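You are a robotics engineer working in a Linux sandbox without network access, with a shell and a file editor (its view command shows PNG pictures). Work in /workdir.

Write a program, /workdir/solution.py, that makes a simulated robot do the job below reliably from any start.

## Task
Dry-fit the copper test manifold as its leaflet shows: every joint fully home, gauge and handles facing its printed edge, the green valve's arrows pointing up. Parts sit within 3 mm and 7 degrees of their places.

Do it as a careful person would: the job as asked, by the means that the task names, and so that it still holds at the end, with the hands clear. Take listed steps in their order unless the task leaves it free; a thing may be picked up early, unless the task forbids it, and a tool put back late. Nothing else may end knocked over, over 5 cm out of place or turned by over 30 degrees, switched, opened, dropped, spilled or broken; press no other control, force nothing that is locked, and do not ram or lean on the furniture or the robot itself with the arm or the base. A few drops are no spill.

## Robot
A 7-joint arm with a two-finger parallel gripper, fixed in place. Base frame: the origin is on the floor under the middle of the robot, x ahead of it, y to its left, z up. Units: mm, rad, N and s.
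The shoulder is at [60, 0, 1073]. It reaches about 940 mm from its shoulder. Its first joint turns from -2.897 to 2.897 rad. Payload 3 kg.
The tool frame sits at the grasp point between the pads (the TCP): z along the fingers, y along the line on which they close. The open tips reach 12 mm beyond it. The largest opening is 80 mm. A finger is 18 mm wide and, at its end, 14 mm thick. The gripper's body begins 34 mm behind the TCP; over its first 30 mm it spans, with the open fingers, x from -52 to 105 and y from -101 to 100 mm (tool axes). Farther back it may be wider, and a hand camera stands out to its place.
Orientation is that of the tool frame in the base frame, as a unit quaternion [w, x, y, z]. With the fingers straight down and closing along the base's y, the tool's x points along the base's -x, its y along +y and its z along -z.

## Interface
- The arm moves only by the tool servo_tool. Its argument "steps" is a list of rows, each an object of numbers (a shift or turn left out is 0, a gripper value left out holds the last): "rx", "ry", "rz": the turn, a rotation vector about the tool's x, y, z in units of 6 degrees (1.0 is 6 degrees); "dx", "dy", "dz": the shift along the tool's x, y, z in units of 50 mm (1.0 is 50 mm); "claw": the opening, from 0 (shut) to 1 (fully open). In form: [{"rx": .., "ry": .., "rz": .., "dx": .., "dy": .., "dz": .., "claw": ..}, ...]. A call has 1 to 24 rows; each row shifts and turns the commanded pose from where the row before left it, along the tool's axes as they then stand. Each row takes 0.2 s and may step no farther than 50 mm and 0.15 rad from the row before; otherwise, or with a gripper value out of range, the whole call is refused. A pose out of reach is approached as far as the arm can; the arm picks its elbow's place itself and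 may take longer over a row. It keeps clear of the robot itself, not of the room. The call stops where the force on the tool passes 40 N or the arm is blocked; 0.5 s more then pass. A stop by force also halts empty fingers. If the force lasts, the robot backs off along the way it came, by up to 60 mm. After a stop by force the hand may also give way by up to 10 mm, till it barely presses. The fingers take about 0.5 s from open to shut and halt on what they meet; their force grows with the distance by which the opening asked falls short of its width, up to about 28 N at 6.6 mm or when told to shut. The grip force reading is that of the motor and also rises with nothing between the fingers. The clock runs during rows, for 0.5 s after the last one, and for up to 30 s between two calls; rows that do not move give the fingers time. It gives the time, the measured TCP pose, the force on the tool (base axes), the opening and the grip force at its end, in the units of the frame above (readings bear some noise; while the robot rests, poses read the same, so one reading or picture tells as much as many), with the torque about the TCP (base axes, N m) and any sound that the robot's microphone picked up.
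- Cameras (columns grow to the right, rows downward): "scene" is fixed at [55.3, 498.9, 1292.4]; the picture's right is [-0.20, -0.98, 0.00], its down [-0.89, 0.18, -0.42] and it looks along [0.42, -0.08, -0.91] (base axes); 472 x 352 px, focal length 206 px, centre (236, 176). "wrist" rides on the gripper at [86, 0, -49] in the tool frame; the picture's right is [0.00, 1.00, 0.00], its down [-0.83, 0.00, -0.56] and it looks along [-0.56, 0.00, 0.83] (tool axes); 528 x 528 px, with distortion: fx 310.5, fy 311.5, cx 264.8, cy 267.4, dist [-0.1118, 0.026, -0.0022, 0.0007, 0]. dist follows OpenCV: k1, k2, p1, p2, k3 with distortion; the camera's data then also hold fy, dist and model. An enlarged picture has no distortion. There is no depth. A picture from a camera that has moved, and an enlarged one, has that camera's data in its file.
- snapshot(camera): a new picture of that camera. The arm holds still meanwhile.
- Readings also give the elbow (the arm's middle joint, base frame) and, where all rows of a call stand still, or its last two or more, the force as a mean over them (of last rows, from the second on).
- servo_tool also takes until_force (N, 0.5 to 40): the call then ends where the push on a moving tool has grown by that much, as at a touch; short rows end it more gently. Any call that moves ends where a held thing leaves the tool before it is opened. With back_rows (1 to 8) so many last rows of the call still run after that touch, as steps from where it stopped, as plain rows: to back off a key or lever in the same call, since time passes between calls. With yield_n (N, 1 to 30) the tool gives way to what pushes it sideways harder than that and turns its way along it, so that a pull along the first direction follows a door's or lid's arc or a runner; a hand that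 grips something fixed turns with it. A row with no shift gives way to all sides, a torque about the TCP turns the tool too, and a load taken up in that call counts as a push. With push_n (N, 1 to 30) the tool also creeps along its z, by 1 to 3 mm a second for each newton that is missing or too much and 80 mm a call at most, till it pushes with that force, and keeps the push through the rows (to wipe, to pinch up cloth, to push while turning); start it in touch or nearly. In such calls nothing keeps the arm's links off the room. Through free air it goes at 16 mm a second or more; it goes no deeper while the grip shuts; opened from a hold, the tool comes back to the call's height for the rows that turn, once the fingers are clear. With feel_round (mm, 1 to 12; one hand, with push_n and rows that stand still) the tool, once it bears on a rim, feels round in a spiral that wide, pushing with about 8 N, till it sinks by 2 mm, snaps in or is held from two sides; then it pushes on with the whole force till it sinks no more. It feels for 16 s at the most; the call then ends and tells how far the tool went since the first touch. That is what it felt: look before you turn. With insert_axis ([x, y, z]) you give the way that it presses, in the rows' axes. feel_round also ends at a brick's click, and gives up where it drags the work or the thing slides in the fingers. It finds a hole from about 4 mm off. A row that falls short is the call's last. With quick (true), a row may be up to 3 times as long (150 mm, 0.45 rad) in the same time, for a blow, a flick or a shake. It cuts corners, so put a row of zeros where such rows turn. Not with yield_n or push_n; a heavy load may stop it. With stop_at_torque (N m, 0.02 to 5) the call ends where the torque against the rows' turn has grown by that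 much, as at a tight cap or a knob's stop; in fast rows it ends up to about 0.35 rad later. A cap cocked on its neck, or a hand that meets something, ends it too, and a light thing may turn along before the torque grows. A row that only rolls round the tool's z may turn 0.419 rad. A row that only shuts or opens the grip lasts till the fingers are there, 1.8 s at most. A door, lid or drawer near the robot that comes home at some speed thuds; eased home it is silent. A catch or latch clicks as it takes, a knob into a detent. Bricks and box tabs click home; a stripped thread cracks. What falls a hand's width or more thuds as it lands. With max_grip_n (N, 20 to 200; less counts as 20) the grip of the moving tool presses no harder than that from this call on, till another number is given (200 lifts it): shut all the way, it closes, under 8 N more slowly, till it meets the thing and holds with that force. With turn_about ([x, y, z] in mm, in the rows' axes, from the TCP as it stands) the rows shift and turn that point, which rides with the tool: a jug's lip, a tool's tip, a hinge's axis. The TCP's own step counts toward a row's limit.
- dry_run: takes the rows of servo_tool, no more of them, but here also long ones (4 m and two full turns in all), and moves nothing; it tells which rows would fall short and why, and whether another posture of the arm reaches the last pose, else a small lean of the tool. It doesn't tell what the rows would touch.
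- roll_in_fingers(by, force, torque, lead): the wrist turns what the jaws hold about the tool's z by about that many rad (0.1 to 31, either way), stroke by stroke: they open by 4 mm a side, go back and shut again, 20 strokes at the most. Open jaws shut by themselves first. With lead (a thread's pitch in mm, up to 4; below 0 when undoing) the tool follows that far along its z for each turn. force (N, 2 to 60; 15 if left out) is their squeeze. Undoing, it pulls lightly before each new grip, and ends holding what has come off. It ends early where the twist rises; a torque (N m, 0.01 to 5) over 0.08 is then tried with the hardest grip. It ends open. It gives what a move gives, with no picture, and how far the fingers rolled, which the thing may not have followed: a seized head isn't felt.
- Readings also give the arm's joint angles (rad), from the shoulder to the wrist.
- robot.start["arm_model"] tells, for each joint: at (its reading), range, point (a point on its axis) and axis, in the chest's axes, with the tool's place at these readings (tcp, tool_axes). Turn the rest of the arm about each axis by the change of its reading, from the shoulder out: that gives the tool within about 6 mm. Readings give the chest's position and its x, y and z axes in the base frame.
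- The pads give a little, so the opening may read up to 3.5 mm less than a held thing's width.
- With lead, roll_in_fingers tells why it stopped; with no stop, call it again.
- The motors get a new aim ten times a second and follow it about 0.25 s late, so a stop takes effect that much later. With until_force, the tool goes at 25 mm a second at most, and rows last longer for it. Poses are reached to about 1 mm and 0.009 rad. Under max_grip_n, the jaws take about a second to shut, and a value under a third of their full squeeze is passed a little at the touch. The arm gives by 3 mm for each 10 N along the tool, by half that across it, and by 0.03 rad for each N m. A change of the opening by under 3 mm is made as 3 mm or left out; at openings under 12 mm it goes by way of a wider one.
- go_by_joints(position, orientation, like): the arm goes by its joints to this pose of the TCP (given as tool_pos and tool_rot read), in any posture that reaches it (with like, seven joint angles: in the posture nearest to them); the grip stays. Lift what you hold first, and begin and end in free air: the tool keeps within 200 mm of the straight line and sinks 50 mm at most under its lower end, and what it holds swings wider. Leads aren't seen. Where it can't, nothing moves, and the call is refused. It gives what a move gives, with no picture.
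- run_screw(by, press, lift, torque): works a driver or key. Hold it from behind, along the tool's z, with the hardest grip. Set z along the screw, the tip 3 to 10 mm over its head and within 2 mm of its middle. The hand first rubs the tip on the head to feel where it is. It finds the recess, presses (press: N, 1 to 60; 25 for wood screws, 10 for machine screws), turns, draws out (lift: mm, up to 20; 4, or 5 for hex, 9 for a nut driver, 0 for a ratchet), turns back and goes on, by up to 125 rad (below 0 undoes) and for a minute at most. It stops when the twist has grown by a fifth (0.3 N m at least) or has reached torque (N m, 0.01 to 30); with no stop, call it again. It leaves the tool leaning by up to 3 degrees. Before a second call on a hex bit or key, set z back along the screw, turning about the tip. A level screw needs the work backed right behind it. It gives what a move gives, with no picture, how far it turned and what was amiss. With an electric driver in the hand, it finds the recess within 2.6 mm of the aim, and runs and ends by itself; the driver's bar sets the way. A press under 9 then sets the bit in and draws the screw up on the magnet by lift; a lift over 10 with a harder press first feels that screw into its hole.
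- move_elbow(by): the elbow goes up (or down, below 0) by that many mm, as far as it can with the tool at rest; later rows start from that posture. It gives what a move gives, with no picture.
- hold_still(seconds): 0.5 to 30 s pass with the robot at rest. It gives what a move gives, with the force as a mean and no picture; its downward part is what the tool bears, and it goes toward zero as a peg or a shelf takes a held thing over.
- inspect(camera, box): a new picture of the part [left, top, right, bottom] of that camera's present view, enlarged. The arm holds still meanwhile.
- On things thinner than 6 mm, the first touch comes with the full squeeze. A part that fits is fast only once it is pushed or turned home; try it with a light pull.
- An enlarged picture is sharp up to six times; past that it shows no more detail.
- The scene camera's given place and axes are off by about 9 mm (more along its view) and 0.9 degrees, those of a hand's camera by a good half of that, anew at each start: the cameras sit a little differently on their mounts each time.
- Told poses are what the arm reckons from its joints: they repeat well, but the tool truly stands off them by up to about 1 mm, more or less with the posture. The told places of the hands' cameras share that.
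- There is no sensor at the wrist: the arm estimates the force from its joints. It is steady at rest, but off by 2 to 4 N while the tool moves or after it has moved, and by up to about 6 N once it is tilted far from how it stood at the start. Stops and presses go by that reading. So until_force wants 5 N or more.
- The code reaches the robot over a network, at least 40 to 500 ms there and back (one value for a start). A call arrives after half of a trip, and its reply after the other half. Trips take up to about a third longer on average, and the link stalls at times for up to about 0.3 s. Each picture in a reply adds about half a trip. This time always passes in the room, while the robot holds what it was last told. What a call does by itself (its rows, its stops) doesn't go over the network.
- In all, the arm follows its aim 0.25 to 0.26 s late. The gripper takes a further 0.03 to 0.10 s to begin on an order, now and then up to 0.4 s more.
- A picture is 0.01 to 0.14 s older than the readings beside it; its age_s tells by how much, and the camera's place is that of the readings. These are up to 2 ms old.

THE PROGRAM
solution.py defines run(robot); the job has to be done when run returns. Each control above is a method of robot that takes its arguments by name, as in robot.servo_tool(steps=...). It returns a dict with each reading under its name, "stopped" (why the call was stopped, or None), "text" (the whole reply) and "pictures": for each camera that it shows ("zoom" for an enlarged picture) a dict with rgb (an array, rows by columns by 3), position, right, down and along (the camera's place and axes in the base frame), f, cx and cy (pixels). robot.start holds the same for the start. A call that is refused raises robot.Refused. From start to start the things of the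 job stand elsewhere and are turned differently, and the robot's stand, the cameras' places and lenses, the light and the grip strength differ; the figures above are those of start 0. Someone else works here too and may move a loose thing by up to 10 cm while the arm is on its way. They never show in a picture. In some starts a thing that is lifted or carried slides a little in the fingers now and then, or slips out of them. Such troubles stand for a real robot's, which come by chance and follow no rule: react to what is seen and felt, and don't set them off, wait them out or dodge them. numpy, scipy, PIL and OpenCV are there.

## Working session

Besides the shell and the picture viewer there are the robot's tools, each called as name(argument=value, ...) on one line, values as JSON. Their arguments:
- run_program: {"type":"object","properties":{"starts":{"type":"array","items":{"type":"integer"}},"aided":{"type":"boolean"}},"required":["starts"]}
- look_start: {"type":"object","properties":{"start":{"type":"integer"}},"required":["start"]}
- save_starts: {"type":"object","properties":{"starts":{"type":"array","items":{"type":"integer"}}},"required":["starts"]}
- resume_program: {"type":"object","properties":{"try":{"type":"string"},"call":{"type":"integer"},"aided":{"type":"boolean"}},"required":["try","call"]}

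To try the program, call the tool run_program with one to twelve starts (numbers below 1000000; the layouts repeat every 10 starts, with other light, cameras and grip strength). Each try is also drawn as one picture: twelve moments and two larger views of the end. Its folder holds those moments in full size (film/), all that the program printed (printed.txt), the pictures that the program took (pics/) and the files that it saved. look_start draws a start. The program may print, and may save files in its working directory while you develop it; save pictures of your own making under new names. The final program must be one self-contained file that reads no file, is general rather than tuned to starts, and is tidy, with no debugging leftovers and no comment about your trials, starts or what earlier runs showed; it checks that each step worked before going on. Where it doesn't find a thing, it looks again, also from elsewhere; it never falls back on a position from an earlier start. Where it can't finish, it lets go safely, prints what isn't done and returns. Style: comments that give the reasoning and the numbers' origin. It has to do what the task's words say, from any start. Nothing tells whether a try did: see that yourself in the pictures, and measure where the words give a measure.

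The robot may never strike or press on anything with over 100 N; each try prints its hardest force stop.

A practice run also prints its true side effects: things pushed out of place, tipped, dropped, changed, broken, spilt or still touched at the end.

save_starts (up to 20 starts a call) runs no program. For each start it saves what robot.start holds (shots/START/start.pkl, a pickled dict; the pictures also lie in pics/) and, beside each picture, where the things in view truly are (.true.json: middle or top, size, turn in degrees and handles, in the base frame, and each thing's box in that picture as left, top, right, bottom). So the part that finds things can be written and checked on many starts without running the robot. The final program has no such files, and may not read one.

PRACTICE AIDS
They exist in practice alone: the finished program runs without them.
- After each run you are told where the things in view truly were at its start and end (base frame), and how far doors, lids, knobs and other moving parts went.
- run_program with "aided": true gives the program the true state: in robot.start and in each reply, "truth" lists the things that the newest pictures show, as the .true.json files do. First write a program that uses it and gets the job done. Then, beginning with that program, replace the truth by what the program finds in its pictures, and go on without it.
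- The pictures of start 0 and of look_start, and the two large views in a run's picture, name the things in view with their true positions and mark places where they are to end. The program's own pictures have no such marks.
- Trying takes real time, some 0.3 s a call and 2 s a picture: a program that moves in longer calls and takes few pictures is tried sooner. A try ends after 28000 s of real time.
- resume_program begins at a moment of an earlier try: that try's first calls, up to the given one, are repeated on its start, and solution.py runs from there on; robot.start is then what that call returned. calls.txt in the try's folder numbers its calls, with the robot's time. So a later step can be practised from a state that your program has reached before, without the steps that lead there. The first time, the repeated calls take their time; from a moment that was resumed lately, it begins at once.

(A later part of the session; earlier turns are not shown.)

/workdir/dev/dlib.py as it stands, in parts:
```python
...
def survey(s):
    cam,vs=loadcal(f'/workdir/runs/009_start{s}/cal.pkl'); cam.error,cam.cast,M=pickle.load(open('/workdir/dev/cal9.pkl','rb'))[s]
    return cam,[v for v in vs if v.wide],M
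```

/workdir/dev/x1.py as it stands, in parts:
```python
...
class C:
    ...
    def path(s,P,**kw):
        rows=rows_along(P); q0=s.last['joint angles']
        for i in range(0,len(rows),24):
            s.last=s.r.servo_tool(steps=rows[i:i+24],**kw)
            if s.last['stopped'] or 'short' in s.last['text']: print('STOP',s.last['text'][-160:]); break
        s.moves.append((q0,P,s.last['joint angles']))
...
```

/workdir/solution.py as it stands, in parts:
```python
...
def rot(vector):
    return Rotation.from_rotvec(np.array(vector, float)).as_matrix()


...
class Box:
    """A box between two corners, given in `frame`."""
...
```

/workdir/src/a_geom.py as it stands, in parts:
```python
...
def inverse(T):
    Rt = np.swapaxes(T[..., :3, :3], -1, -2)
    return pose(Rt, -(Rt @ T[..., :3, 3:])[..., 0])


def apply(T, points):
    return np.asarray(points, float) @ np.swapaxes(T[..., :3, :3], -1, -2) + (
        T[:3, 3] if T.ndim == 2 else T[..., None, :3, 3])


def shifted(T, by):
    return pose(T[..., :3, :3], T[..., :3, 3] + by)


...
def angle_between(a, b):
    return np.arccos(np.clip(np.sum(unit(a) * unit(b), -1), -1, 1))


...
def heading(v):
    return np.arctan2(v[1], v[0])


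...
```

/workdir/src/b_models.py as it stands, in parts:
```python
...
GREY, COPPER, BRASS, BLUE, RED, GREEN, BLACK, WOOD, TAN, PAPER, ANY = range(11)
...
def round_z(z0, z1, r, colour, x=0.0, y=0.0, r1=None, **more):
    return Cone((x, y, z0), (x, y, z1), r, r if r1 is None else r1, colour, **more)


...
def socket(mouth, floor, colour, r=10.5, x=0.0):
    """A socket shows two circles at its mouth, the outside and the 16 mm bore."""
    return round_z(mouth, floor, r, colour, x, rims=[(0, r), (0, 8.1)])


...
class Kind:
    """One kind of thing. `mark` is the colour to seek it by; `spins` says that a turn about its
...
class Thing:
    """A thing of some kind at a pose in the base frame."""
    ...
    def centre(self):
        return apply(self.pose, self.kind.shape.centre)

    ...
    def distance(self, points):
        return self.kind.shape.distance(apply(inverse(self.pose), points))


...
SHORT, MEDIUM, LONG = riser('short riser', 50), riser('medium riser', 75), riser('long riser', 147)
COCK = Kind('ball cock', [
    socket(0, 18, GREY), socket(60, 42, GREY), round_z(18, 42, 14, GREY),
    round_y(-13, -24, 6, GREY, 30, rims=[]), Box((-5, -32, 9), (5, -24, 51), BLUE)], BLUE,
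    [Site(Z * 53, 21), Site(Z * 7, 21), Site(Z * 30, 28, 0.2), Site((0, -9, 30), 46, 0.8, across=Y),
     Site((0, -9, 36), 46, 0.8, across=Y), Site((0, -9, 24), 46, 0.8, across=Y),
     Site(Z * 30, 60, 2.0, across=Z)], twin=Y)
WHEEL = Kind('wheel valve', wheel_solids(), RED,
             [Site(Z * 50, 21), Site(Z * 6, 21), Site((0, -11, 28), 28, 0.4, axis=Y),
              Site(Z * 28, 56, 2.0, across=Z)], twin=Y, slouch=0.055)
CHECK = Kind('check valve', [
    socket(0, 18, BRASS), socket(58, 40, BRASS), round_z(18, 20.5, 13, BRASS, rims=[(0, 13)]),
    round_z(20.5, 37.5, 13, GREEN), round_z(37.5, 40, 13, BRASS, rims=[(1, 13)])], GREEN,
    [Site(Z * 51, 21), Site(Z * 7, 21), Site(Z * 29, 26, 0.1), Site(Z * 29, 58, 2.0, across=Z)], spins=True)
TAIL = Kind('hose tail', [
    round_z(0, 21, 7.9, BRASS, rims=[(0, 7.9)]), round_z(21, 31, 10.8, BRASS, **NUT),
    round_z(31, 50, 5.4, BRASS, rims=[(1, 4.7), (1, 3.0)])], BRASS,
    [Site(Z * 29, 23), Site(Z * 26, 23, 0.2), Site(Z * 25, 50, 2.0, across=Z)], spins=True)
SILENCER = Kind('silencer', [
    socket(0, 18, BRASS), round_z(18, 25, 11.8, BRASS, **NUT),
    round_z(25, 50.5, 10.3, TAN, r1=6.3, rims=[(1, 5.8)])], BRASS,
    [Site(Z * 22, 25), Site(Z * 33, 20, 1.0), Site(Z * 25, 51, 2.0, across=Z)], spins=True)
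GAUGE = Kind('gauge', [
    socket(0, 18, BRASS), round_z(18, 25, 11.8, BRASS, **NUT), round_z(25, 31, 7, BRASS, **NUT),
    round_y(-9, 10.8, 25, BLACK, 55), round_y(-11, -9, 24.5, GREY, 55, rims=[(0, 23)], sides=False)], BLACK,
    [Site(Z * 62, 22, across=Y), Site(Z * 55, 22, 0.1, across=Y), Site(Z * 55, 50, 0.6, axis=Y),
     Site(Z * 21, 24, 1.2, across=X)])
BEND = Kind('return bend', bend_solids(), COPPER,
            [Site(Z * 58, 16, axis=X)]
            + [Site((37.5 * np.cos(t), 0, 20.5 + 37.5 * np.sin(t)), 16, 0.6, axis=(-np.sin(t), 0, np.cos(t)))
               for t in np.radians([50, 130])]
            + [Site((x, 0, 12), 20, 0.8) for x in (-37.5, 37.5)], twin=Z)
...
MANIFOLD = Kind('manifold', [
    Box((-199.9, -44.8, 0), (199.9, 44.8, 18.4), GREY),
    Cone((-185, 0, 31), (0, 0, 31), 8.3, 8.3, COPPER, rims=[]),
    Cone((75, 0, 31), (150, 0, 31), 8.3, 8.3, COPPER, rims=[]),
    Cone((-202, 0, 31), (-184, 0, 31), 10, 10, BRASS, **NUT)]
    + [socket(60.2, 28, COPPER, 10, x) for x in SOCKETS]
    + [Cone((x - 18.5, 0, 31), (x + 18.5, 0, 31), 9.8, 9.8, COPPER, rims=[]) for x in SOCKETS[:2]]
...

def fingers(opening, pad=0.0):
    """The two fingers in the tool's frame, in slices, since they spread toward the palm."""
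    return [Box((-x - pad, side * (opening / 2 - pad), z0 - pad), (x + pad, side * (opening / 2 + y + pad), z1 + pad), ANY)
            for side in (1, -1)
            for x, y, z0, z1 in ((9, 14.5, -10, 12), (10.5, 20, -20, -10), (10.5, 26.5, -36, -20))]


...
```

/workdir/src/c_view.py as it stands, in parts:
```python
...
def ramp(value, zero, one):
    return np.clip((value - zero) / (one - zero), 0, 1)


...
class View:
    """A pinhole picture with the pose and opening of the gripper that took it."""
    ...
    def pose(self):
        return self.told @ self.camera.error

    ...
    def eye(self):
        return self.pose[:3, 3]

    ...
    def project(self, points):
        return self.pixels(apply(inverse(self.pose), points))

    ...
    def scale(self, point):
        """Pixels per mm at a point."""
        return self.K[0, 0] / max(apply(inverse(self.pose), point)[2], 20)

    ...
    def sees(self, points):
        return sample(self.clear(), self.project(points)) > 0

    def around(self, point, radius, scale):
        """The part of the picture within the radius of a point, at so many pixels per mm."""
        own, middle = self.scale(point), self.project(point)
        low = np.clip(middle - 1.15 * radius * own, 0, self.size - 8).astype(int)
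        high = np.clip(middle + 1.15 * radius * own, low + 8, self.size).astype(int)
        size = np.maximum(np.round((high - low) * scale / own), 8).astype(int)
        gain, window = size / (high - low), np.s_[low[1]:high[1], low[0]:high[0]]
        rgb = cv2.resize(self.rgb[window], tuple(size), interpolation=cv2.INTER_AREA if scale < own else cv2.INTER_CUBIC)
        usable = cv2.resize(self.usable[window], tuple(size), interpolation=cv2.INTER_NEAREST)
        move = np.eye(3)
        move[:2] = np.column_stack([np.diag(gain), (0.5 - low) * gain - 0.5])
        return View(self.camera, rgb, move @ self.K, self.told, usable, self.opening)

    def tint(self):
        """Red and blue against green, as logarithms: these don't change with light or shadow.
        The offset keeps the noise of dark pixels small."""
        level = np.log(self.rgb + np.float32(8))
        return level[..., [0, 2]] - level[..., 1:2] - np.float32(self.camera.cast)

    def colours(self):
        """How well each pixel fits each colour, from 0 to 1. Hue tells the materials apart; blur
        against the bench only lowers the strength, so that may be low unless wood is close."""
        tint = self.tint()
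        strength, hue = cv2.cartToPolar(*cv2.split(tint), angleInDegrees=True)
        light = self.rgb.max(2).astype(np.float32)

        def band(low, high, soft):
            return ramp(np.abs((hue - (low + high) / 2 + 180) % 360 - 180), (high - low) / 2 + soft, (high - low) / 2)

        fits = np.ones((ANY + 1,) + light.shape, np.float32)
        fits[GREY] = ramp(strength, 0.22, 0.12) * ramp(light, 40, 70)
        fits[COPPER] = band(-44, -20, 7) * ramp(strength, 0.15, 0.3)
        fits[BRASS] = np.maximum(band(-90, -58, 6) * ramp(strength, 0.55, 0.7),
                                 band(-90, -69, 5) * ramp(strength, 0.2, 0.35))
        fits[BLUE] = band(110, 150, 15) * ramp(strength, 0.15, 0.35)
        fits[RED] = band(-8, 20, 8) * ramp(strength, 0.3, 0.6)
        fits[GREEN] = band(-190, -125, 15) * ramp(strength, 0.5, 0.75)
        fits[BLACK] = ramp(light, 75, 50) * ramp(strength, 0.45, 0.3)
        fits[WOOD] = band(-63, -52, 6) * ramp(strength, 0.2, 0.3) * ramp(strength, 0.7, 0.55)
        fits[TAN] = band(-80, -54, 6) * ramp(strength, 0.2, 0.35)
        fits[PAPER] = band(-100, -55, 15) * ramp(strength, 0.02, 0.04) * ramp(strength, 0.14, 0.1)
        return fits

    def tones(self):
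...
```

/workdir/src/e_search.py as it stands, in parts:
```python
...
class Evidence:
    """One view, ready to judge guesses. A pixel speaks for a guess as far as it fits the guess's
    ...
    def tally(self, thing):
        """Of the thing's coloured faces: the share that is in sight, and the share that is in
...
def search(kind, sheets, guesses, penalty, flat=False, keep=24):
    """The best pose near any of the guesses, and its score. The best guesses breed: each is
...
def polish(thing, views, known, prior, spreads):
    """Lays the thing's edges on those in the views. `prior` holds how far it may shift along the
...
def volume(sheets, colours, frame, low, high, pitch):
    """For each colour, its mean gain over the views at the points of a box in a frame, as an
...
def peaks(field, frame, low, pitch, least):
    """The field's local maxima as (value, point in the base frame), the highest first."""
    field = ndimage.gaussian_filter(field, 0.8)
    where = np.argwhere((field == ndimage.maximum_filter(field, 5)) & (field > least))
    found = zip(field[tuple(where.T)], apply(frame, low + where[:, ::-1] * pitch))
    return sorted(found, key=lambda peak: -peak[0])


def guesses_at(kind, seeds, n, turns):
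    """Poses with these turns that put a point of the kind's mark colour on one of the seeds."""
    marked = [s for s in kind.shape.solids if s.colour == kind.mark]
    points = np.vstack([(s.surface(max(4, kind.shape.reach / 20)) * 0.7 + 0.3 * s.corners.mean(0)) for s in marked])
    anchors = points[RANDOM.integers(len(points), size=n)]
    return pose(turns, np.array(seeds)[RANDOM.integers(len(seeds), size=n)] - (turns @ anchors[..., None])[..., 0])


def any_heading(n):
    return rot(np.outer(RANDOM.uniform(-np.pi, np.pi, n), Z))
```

View /workdir/view/m.png

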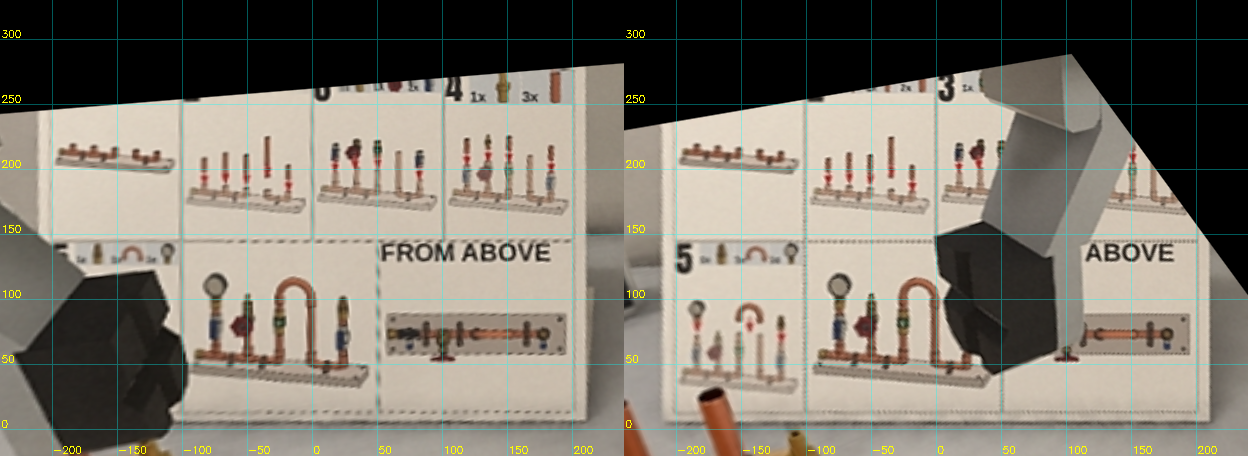

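```bash
cd /workdir; python - <<'EOF'
s=open('/workdir/src/b_models.py').read()
s=s.replace('''

def fingers(''','''

def pegs(*places):
    return [round_z(18, 34, 7, TAN, x, y, rims=[(1, 7)]) for x, y in places]


PIPE_BOARD = Kind('pipe board', [Box((-82.5, -125, 0), (82.5, 125, 18), WOOD)] + pegs((-37.5, -90), (37.5, -90))
                  + [round_z(18, 33.5, 12, BLACK, x, y, rims=[(1, 12)])
                     for x in (-55, 0, 55) for y in (-25, 35, 95)], WOOD)
FITTINGS_BOARD = Kind('fittings board', [Box((-85, -135, 0), (85, 135, 18), WOOD)] + pegs(
    (-39.5, 99), (45, 100), (-44, 30.5), (41, 35), (-45, -84), (40, -94.5)), WOOD)
# An A3 sheet that leans back by 30 degrees.
LEAFLET = Kind('leaflet', [Box((-210, 0, 5), (210, 3, 303), PAPER, pose(rot(-X * np.pi / 6)))], PAPER)
STOCK = {SHORT: 5, MEDIUM: 2, LONG: 1, COCK: 2, WHEEL: 1, CHECK: 1, TAIL: 1, SILENCER: 1, GAUGE: 1, BEND: 1}


def fingers(''')
s=s.replace("socket(60.2, 28, COPPER, 10, x)","socket(59.6, 28, COPPER, 10, x)").replace("Box((-199.9, -44.8, 0), (199.9, 44.8, 18.4), GREY)","Box((-199.9, -44.8, -0.5), (199.9, 44.8, 17.8), GREY)")
open('/workdir/src/b_models.py','w').write(s)
s=open('/workdir/src/c_view.py').read()
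s=s.replace("""        fits[GREY] = ramp(strength, 0.22, 0.12) * ramp(light, 40, 70)
""","")
s=s.replace("""ramp(strength, 0.14, 0.1)
""","""ramp(strength, 0.14, 0.1)
        fits[GREY] = ramp(strength, 0.22, 0.12) * ramp(light, 40, 70) * (1 - 0.65 * fits[PAPER])
""")
a=s.index("    def around("); b=s.index("    def tint(")
s=s[:a]+'''    def resized(self, gain, low=0, high=None):
        """The picture, or its part between two corners, enlarged by the gain."""
        low, high = low + np.zeros(2, int), self.size if high is None else high
        size = np.maximum(np.round((high - low) * gain), 8).astype(int)
        window = np.s_[low[1]:high[1], low[0]:high[0]]
        rgb = cv2.resize(self.rgb[window], tuple(size), interpolation=cv2.INTER_AREA if gain < 1 else cv2.INTER_CUBIC)
        usable = cv2.resize(self.usable[window], tuple(size), interpolation=cv2.INTER_NEAREST)
        gain, move = size / (high - low), np.eye(3)
        move[:2] = np.column_stack([np.diag(gain), (0.5 - low) * gain - 0.5])
        return View(self.camera, rgb, move @ self.K, self.told, usable, self.opening)

    def around(self, point, radius, scale):
        """The part of the picture within the radius of a point, at so many pixels per mm."""
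        own, middle = self.scale(point), self.project(point)
        low = np.clip(middle - 1.2 * radius * own, 0, self.size - 8).astype(int)
        return self.resized(scale / own, low, np.clip(middle + 1.2 * radius * own, low + 8, self.size).astype(int))

'''+s[b:]
open('/workdir/src/c_view.py','w').write(s)
EOF
cat > src/f_scene.py <<'EOF'


# ----------------------------------------------------------------------------- the scene

MARKS = [BLUE, RED, GREEN, BLACK, COPPER, BRASS]    # the rarest colours first
FREE = np.array([3, 3, 3, 0.1, 0.1, 0.1])           # how far polishing may move a part
FLAT = np.array([6, 6, 1e-3, 1e-5, 1e-5, 0.03])     # and a thing that stands on the bench


class Scene:
    """What is known of the bench: the manifold, the furniture round it, and the parts."""

    def __init__(self, manifold):
        self.manifold, self.furniture, self.loose, self.fitted = manifold, [], [], []

    @property
    def bench(self):
        return self.manifold.pose[2, 3]

    def things(self, without=()):
        return [t for t in [self.manifold] + self.furniture + self.fitted + self.loose if t not in without]

    def floor(self, points):
        """The height of the bench, board or plate under each point."""
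        height = np.full(points.shape[:-1], self.bench)
        for thing in [self.manifold] + [t for t in self.furniture if t.kind is not LEAFLET]:
            slab = thing.kind.shape.solids[0]
            local = apply(inverse(thing.pose), points)
            height[(np.abs(local[..., :2]) < slab.half[:2] - 3).all(-1)] += 18
        return height

    def sinking(self, kind, poses):
        """A score's penalty for reaching into what the part stands on."""
        skin = kind.shape.skin(12)
        points = apply(poses, skin[::len(skin) // 40 + 1])
        return 60 * np.maximum((self.floor(points) - points[..., 2]).max(1) - 1.5, 0)

    def find_furniture(self, views):
        """The two boards and the leaflet; they're in the hand's way and hide parts."""
        small = [view.resized(0.4) for view in views]
        for kind, low, high in ((PIPE_BOARD, (-520, -300, 18), (520, 200, 20)),
                                (FITTINGS_BOARD, (-520, -300, 18), (520, 200, 20)),
                                (LEAFLET, (-350, 100, 30), (350, 400, 130))):
            sheets = [Evidence(view, self.things()) for view in small]
            field = volume(sheets, [kind.mark], self.manifold.pose, low, high, 10)[0]
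            seeds = apply(self.manifold.pose, low + np.argwhere(field > 0.25)[:, ::-1] * 10)
            if len(seeds) < 30:
                continue
            sheets = [s for s in sheets if s.view.sees(seeds).mean() > 0.1]
            guesses = guesses_at(kind, seeds, 3000, any_heading(3000))
            guesses[:, 2, 3] = self.bench
            found, score = search(kind, sheets, guesses, lambda *_: 0, flat=True, keep=32)
            options = [polish(Thing(kind, T), views, self.things(), FLAT, (4, 2, 1))
                       for T in [found, found @ pose(rot(Z * np.pi))][:1 if kind is LEAFLET else 2]]
            if score > 0:
                self.furniture.append(max(options, key=lambda option: option[2])[0])

    def identify(self, seed, kinds, views, known):
        """The part that best explains the colour at the seed, with its score; None if none fits."""
        views = sorted((v for v in views if v.sees(seed)), key=lambda v: -v.scale(seed))[:6]
        if len(views) < 2:
            return None
        radius = max(kind.shape.reach for kind in kinds) * 1.6 + 10
        sheets = [Evidence(view.around(seed, radius, 0.9), known) for view in views]
        options = []
        for kind in kinds:
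            # Parts mostly stand or lie level, so half of the guesses do.
            level = rot(np.outer(RANDOM.integers(4, size=300), X) * np.pi / 2) @ rot(
                np.outer(RANDOM.integers(4, size=300), Z) * np.pi / 2)
            turns = np.vstack([any_heading(300) @ kind.standing, any_heading(300) @ level,
                               Rotation.random(400, random_state=RANDOM).as_matrix()])
            found, score = search(kind, sheets, guesses_at(kind, [seed], 1000, turns), self.sinking)
            options.append((score, Thing(kind, found)))
        score, thing = max(options, key=lambda option: option[0])
        seen, right = np.sum([sheet.tally(thing) for sheet in sheets], 0)
        thing.note = (round(score), round(seen, 1), round(right / max(seen, 1e-3), 2), [round(o[0]) for o in options])
        if score < 60 or seen < 0.8 or right < 0.5 * seen:
            return None
        return score, thing

    def find_parts(self, views, low=(-750, -380, 6), high=(750, 330, 130)):
        """Adds the parts that the views show in this box of the manifold's frame, and that aren't
        known yet. Each find explains its pixels away, so that nothing is counted twice."""
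        frame, finds, tried = self.manifold.pose, [], []
        for _ in range(2):
            known = self.things() + [thing for _, thing in finds]
            sheets = [Evidence(view.resized(0.6), known) for view in views]
            fields, before = volume(sheets, MARKS, frame, low, high, 4), len(finds)
            for colour, field in zip(MARKS, fields):
                kinds = [k for k in STOCK if k.mark == colour and self.lacking(k) > 0]
                for value, seed in peaks(field, frame, low, 4, 0.1)[:40] if kinds else []:
                    known = self.things() + [thing for _, thing in finds]
                    if min(t.distance(seed) for t in known if t.kind.mark != WOOD) < 5 or any(
                            c == colour and np.linalg.norm(seed - p) < 20 for c, p in tried):
                        continue
                    found = self.identify(seed, kinds, views, known)
                    if found:
                        finds.append(found)
                        found[1].note += (round(value, 2),)
                    else:
                        tried.append((colour, seed))
            if len(finds) == before:
                break
        self.finds, self.tried = finds, tried
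        for _, thing in sorted(finds, key=lambda find: -find[0]):
            if self.lacking(thing.kind) > 0:
                self.loose.append(thing)

    def lacking(self, kind):
        return STOCK[kind] - sum(thing.kind is kind for thing in self.loose + self.fitted)
EOF
cat > dev/truth.py <<'EOF'
import json
NAMES={'short copper riser':'short riser','medium copper riser':'medium riser','long copper riser':'long riser','blue ball cock':'ball cock','wheel valve':'wheel valve','check valve':'check valve','hose tail':'hose tail','air silencer':'silencer','manifold gauge':'gauge','return bend':'return bend'}
def truth(s):
    out=[]
    for k in (s%10,s%10+10):
        for c in ('scene','wrist'):
            for t in json.load(open(f'/workdir/shots/{k}/pics/000_{c}.true.json'))['things']:
                if t['name'] in NAMES and not any(NAMES[t['name']]==o[0] and sum(abs(a-b) for a,b in zip(o[1],t['centre']))<8 for o in out): out.append((NAMES[t['name']],t['centre'],t['yaw'],t['tilt']))
    return out
EOF
cat > dev/t2.py <<'EOF'
import sys; sys.path.insert(0,'/workdir/dev')
from dlib import *
from truth import truth
cv2.setNumThreads(1)
for s in map(int,sys.argv[2:]):
    cam,ws,M=survey(s); t=time.time()
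    sc=Scene(Thing(MANIFOLD,shifted(M,Z*0.6))); sc.find_furniture(ws); t1=time.time()-t
    sc.find_parts(ws); tr=truth(s)
    print('START',s,round(t1),round(time.time()-t),len(sc.loose),'tried',len(sc.tried),[(f.kind.name[:4],*apply(inverse(M),f.pose[:3,3])[:2].round().astype(int).tolist(),round(np.degrees(heading((inverse(M)@f.pose)[:3,0])))) for f in sc.furniture])
    for _,th in sc.finds:
        c=min((o for o in tr if o[0]==th.kind.name),key=lambda o:np.linalg.norm(th.centre-o[1]),default=None)
        d=th.centre-c[1]; tilt=np.degrees(angle_between(th.pose[:3,2],Z)); 
        if len(th.kind.same)>1 and th.kind is not BEND: tilt=min(tilt,180-tilt)
        ct=min(c[3],180-c[3]) if len(th.kind.same)>1 else c[3]
        bad=np.linalg.norm(d)>4 or abs(tilt-ct)>8
        if np.linalg.norm(d)<15: tr=[o for o in tr if o is not c]+[(c[0],np.array(c[1])+1e-3,999,c[3])]
        if bad or th not in sc.loose or sys.argv[1]=='v': print('  ','+' if th in sc.loose else '-',th.kind.name,th.centre.round(),d.round(1) if np.linalg.norm(d)<30 else 'FALSE',round(tilt),c[3],*th.note)
    for o in tr:
        if o[2]!=999: print('   MISSED',o)
    pickle.dump(([(f.kind.name,f.pose) for f in sc.furniture],[(f.kind.name,f.pose) for f in sc.loose]),open(f'/workdir/dev/scene{s}.pkl','wb'))
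EOF
export OMP_NUM_THREADS=1 OPENBLAS_NUM_THREADS=1; python dev/t2.py v 14 > /tmp/a.txt 2>&1 & python dev/t2.py q 13 > /tmp/b.txt 2>&1; wait; cat /tmp/a.txt /tmp/b.txt
```

```text
START 14 4 34 15 tried 86 [('pipe', 314, -59, 4), ('fitt', -312, -21, -173), ('leaf', -145, 138, -5)]
   + ball cock [560.  29. 759.] [ 1.6  0.1 -1. ] 1 0 535 6.0 0.9 [535] 0.56
   + ball cock [392. 190. 759.] [ 0.8  1.  -1.1] 1 0 508 6.0 0.88 [508] 0.55
   + wheel valve [670. 144. 748.] [0.3 0.  0.3] 90 90 1488 6.0 0.77 [1488] 0.59
   - wheel valve [-272.  901.  763.] FALSE 78 90 414 1.9 0.64 [414] 0.46
   - gauge [869. 115. 758.] FALSE 133 0 255 3.2 0.59 [255] 0.64
   - gauge [816.  57. 744.] FALSE 75 0 459 3.0 0.69 [459] 0.63
   + gauge [511.  99. 788.] [ 2.3 -0.9  0.3] 0 0 1118 6.0 0.81 [1118] 0.62
   - gauge [868. 106. 740.] FALSE 87 0 93 1.2 0.54 [93] 0.49
   - gauge [787. 115. 751.] FALSE 78 0 454 4.0 0.58 [454] 0.45
   + return bend [194. 494. 762.] [ 0.5 -0.3 -0.7] 2 0 1514 5.0 0.91 [435, 437, 7, 1514] 0.64
   + long riser [157. 791. 822.] [-0.3  5.8  1.3] 5 0 2305 3.0 0.9 [621, 1039, 2305, 1218] 0.63
   + short riser [  2. 724. 756.] [ 0.6 -0.   1.2] 3 0 453 3.5 0.84 [453, 304, -204, -356] 0.63
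   + medium riser [245. 718. 785.] [0.5 0.3 0.2] 0 0 748 5.0 0.79 [544, 748, 302, 281] 0.62
   + medium riser [201. 755. 784.] [-0.4  2.6 -0.5] 3 0 676 3.8 0.79 [542, 676, 209, 151] 0.62
   - long riser [158. 783. 822.] [ 0.9 -1.9  1.3] 0 0 1206 3.0 0.86 [163, 306, 1206, 312] 0.59
   + short riser [-35. 595. 755.] [ 0.5 -0.3 -0.1] 1 0 441 4.0 0.74 [441, 177, -410, -308] 0.58
   + short riser [303. 476. 755.] [ 0.7 -0.4 -0.3] 2 0 425 5.9 0.77 [425, 218, 64, -323] 0.58
   + short riser [ -8. 518. 754.] [-0.1  0.1 -0.5] 1 0 405 4.0 0.7 [405, 173, -220, -592] 0.47
   - long riser [329. 531. 766.] FALSE 89 0 314 3.8 0.89 [200, 11, 314, -144] 0.2
   - long riser [380. 655. 863.] FALSE 62 0 129 1.7 0.58 [44, 18, 129, 17] 0.18
   - silencer [341. 334. 761.] FALSE 177 0 489 6.0 0.8 [355, 489] 0.64
   + hose tail [280. 699. 754.] [ 0.5  0.8 -1.3] 1 0 386 5.0 0.82 [386, 369] 0.64
   - hose tail [801.  41. 749.] FALSE 96 0 142 4.5 0.74 [142, 74] 0.63
   + silencer [584. 456. 755.] [ 0.6 -0.1 -0.3] 4 0 543 5.2 0.91 [219, 543] 0.58
   - silencer [-230.  873.  770.] FALSE 84 0 281 2.0 0.96 [18, 281] 0.52
   - silencer [-239.  849.  762.] FALSE 113 0 289 1.9 0.94 [9, 289] 0.51
   - silencer [-127.  919.  772.] FALSE 10 0 489 2.0 0.88 [236, 489] 0.51
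   - silencer [-100.  949.  763.] FALSE 54 0 511 2.0 0.91 [240, 511] 0.51
   - silencer [-198.  802.  799.] FALSE 112 0 146 2.0 0.88 [-25, 146] 0.5
   - silencer [-215.  932.  765.] FALSE 76 0 481 2.0 0.86 [205, 481] 0.49
   - silencer [850. -93. 861.] FALSE 94 0 468 2.0 0.86 [347, 468] 0.48
   - silencer [-232.  917.  767.] FALSE 75 0 162 1.5 0.89 [-1, 162] 0.47
   - silencer [-213.  793.  811.] FALSE 62 0 100 1.5 0.89 [-33, 100] 0.45
   - silencer [897. -94. 860.] FALSE 95 0 484 2.0 0.87 [321, 484] 0.33
   - silencer [962. -19. 756.] FALSE 79 0 275 3.2 0.74 [149, 275] 0.23
   - silencer [879. -68. 803.] FALSE 59 0 243 2.4 0.75 [119, 243] 0.22
   - silencer [945. -49. 747.] FALSE 77 0 224 1.8 0.83 [83, 224] 0.17
   - silencer [856. -83. 818.] FALSE 49 0 61 3.0 0.54 [-11, 61] 0.16
   - silencer [ 871. -103.  819.] FALSE 56 0 83 1.3 0.6 [-42, 83] 0.15
   - silencer [-136.  720.  846.] FALSE 96 0 64 2.0 0.74 [-119, 64] 0.14
   - silencer [-171.  764.  807.] FALSE 116 0 150 1.1 0.92 [-2, 150] 0.14
   - silencer [-133.  744.  836.] FALSE 82 0 175 1.0 0.83 [0, 175] 0.14
   - silencer [-85. 855. 804.] FALSE 72 0 168 2.0 0.71 [-74, 168] 0.13
   - silencer [-75. 879. 799.] FALSE 59 0 87 1.5 0.78 [-3, 87] 0.12
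   - silencer [-118.  806.  818.] FALSE 67 0 197 2.0 0.69 [-92, 197] 0.12
   + short riser [288. 547. 773.] [ 0.3 -0.1 -1. ] 0 0 196 5.6 0.85 [196, 14, 49, -133] 0.2
   - return bend [-209.  964.  825.] FALSE 46 0 189 1.0 0.71 [127, 140, 114, 189] 0.15
   - silencer [891. -82. 764.] FALSE 38 0 174 1.7 0.76 [6, 174] 0.12
   MISSED ('check valve', [339.0, 335.0, 759.0], 99.0, 0)
START 13 4 31 14 tried 92 [('pipe', 308, -111, 3), ('fitt', -293, -58, 11), ('leaf', 9, 114, 3)]
   + check valve [ 609. -256.  759.] [ 0.7 -0.3 -0. ] 179 0 813 5.7 0.75 [813] 0.1
   - gauge [ 612. -425.  755.] FALSE 84 0 236 6.0 0.55 [236] 0.6
   - gauge [ 700. -429.  742.] FALSE 92 0 229 3.9 0.62 [229] 0.32
   - return bend [652. 556. 774.] FALSE 14 15 449 2.5 0.72 [358, 292, 314, 449] 0.63
   - return bend [654. 504. 779.] FALSE 12 15 430 4.5 0.59 [258, 403, 192, 430] 0.62
   - return bend [638. 541. 812.] FALSE 108 15 153 2.1 0.8 [54, 66, 150, 153] 0.58
   + hose tail [ 623. -366.  744.] FALSE 99 84 538 6.0 0.9 [538, 534] 0.64
   - hose tail [428. 573. 740.] [-0.4 -0.5  0.2] 85 84 440 4.0 0.81 [440, 307] 0.61
   + silencer [542. 840. 757.] FALSE 68 0 506 2.0 0.87 [237, 506] 0.51
   - silencer [490. 917. 752.] FALSE 116 0 484 1.9 0.88 [195, 484] 0.48
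   - silencer [ 565. -579.  866.] FALSE 89 0 351 2.6 0.8 [184, 351] 0.38
   - silencer [581. 807. 766.] FALSE 88 0 375 1.8 0.8 [120, 375] 0.35
   - silencer [650. 116. 773.] [ 0.1  0.3 -0.6] 1 0 430 5.8 0.75 [89, 430] 0.28
   - silencer [ 618. -600.  750.] FALSE 86 0 239 3.1 0.7 [97, 239] 0.21
   - silencer [ 560. -602.  795.] FALSE 80 0 420 2.0 0.73 [179, 420] 0.21
   - silencer [ 560. -567.  828.] FALSE 22 0 75 2.8 0.59 [63, 75] 0.14
   - silencer [ 664. -593.  755.] FALSE 74 0 254 3.8 0.67 [79, 254] 0.13
   - silencer [ 554. -597.  843.] FALSE 95 0 271 2.2 0.75 [150, 271] 0.35
   - silencer [ 566. -588.  764.] FALSE 34 0 136 2.0 0.69 [-14, 136] 0.12
   MISSED ('short riser', [667.0, 527.0, 755.0], 35.0, 0)
   MISSED ('short riser', [680.0, 582.0, 755.0], -34.0, 0)
```

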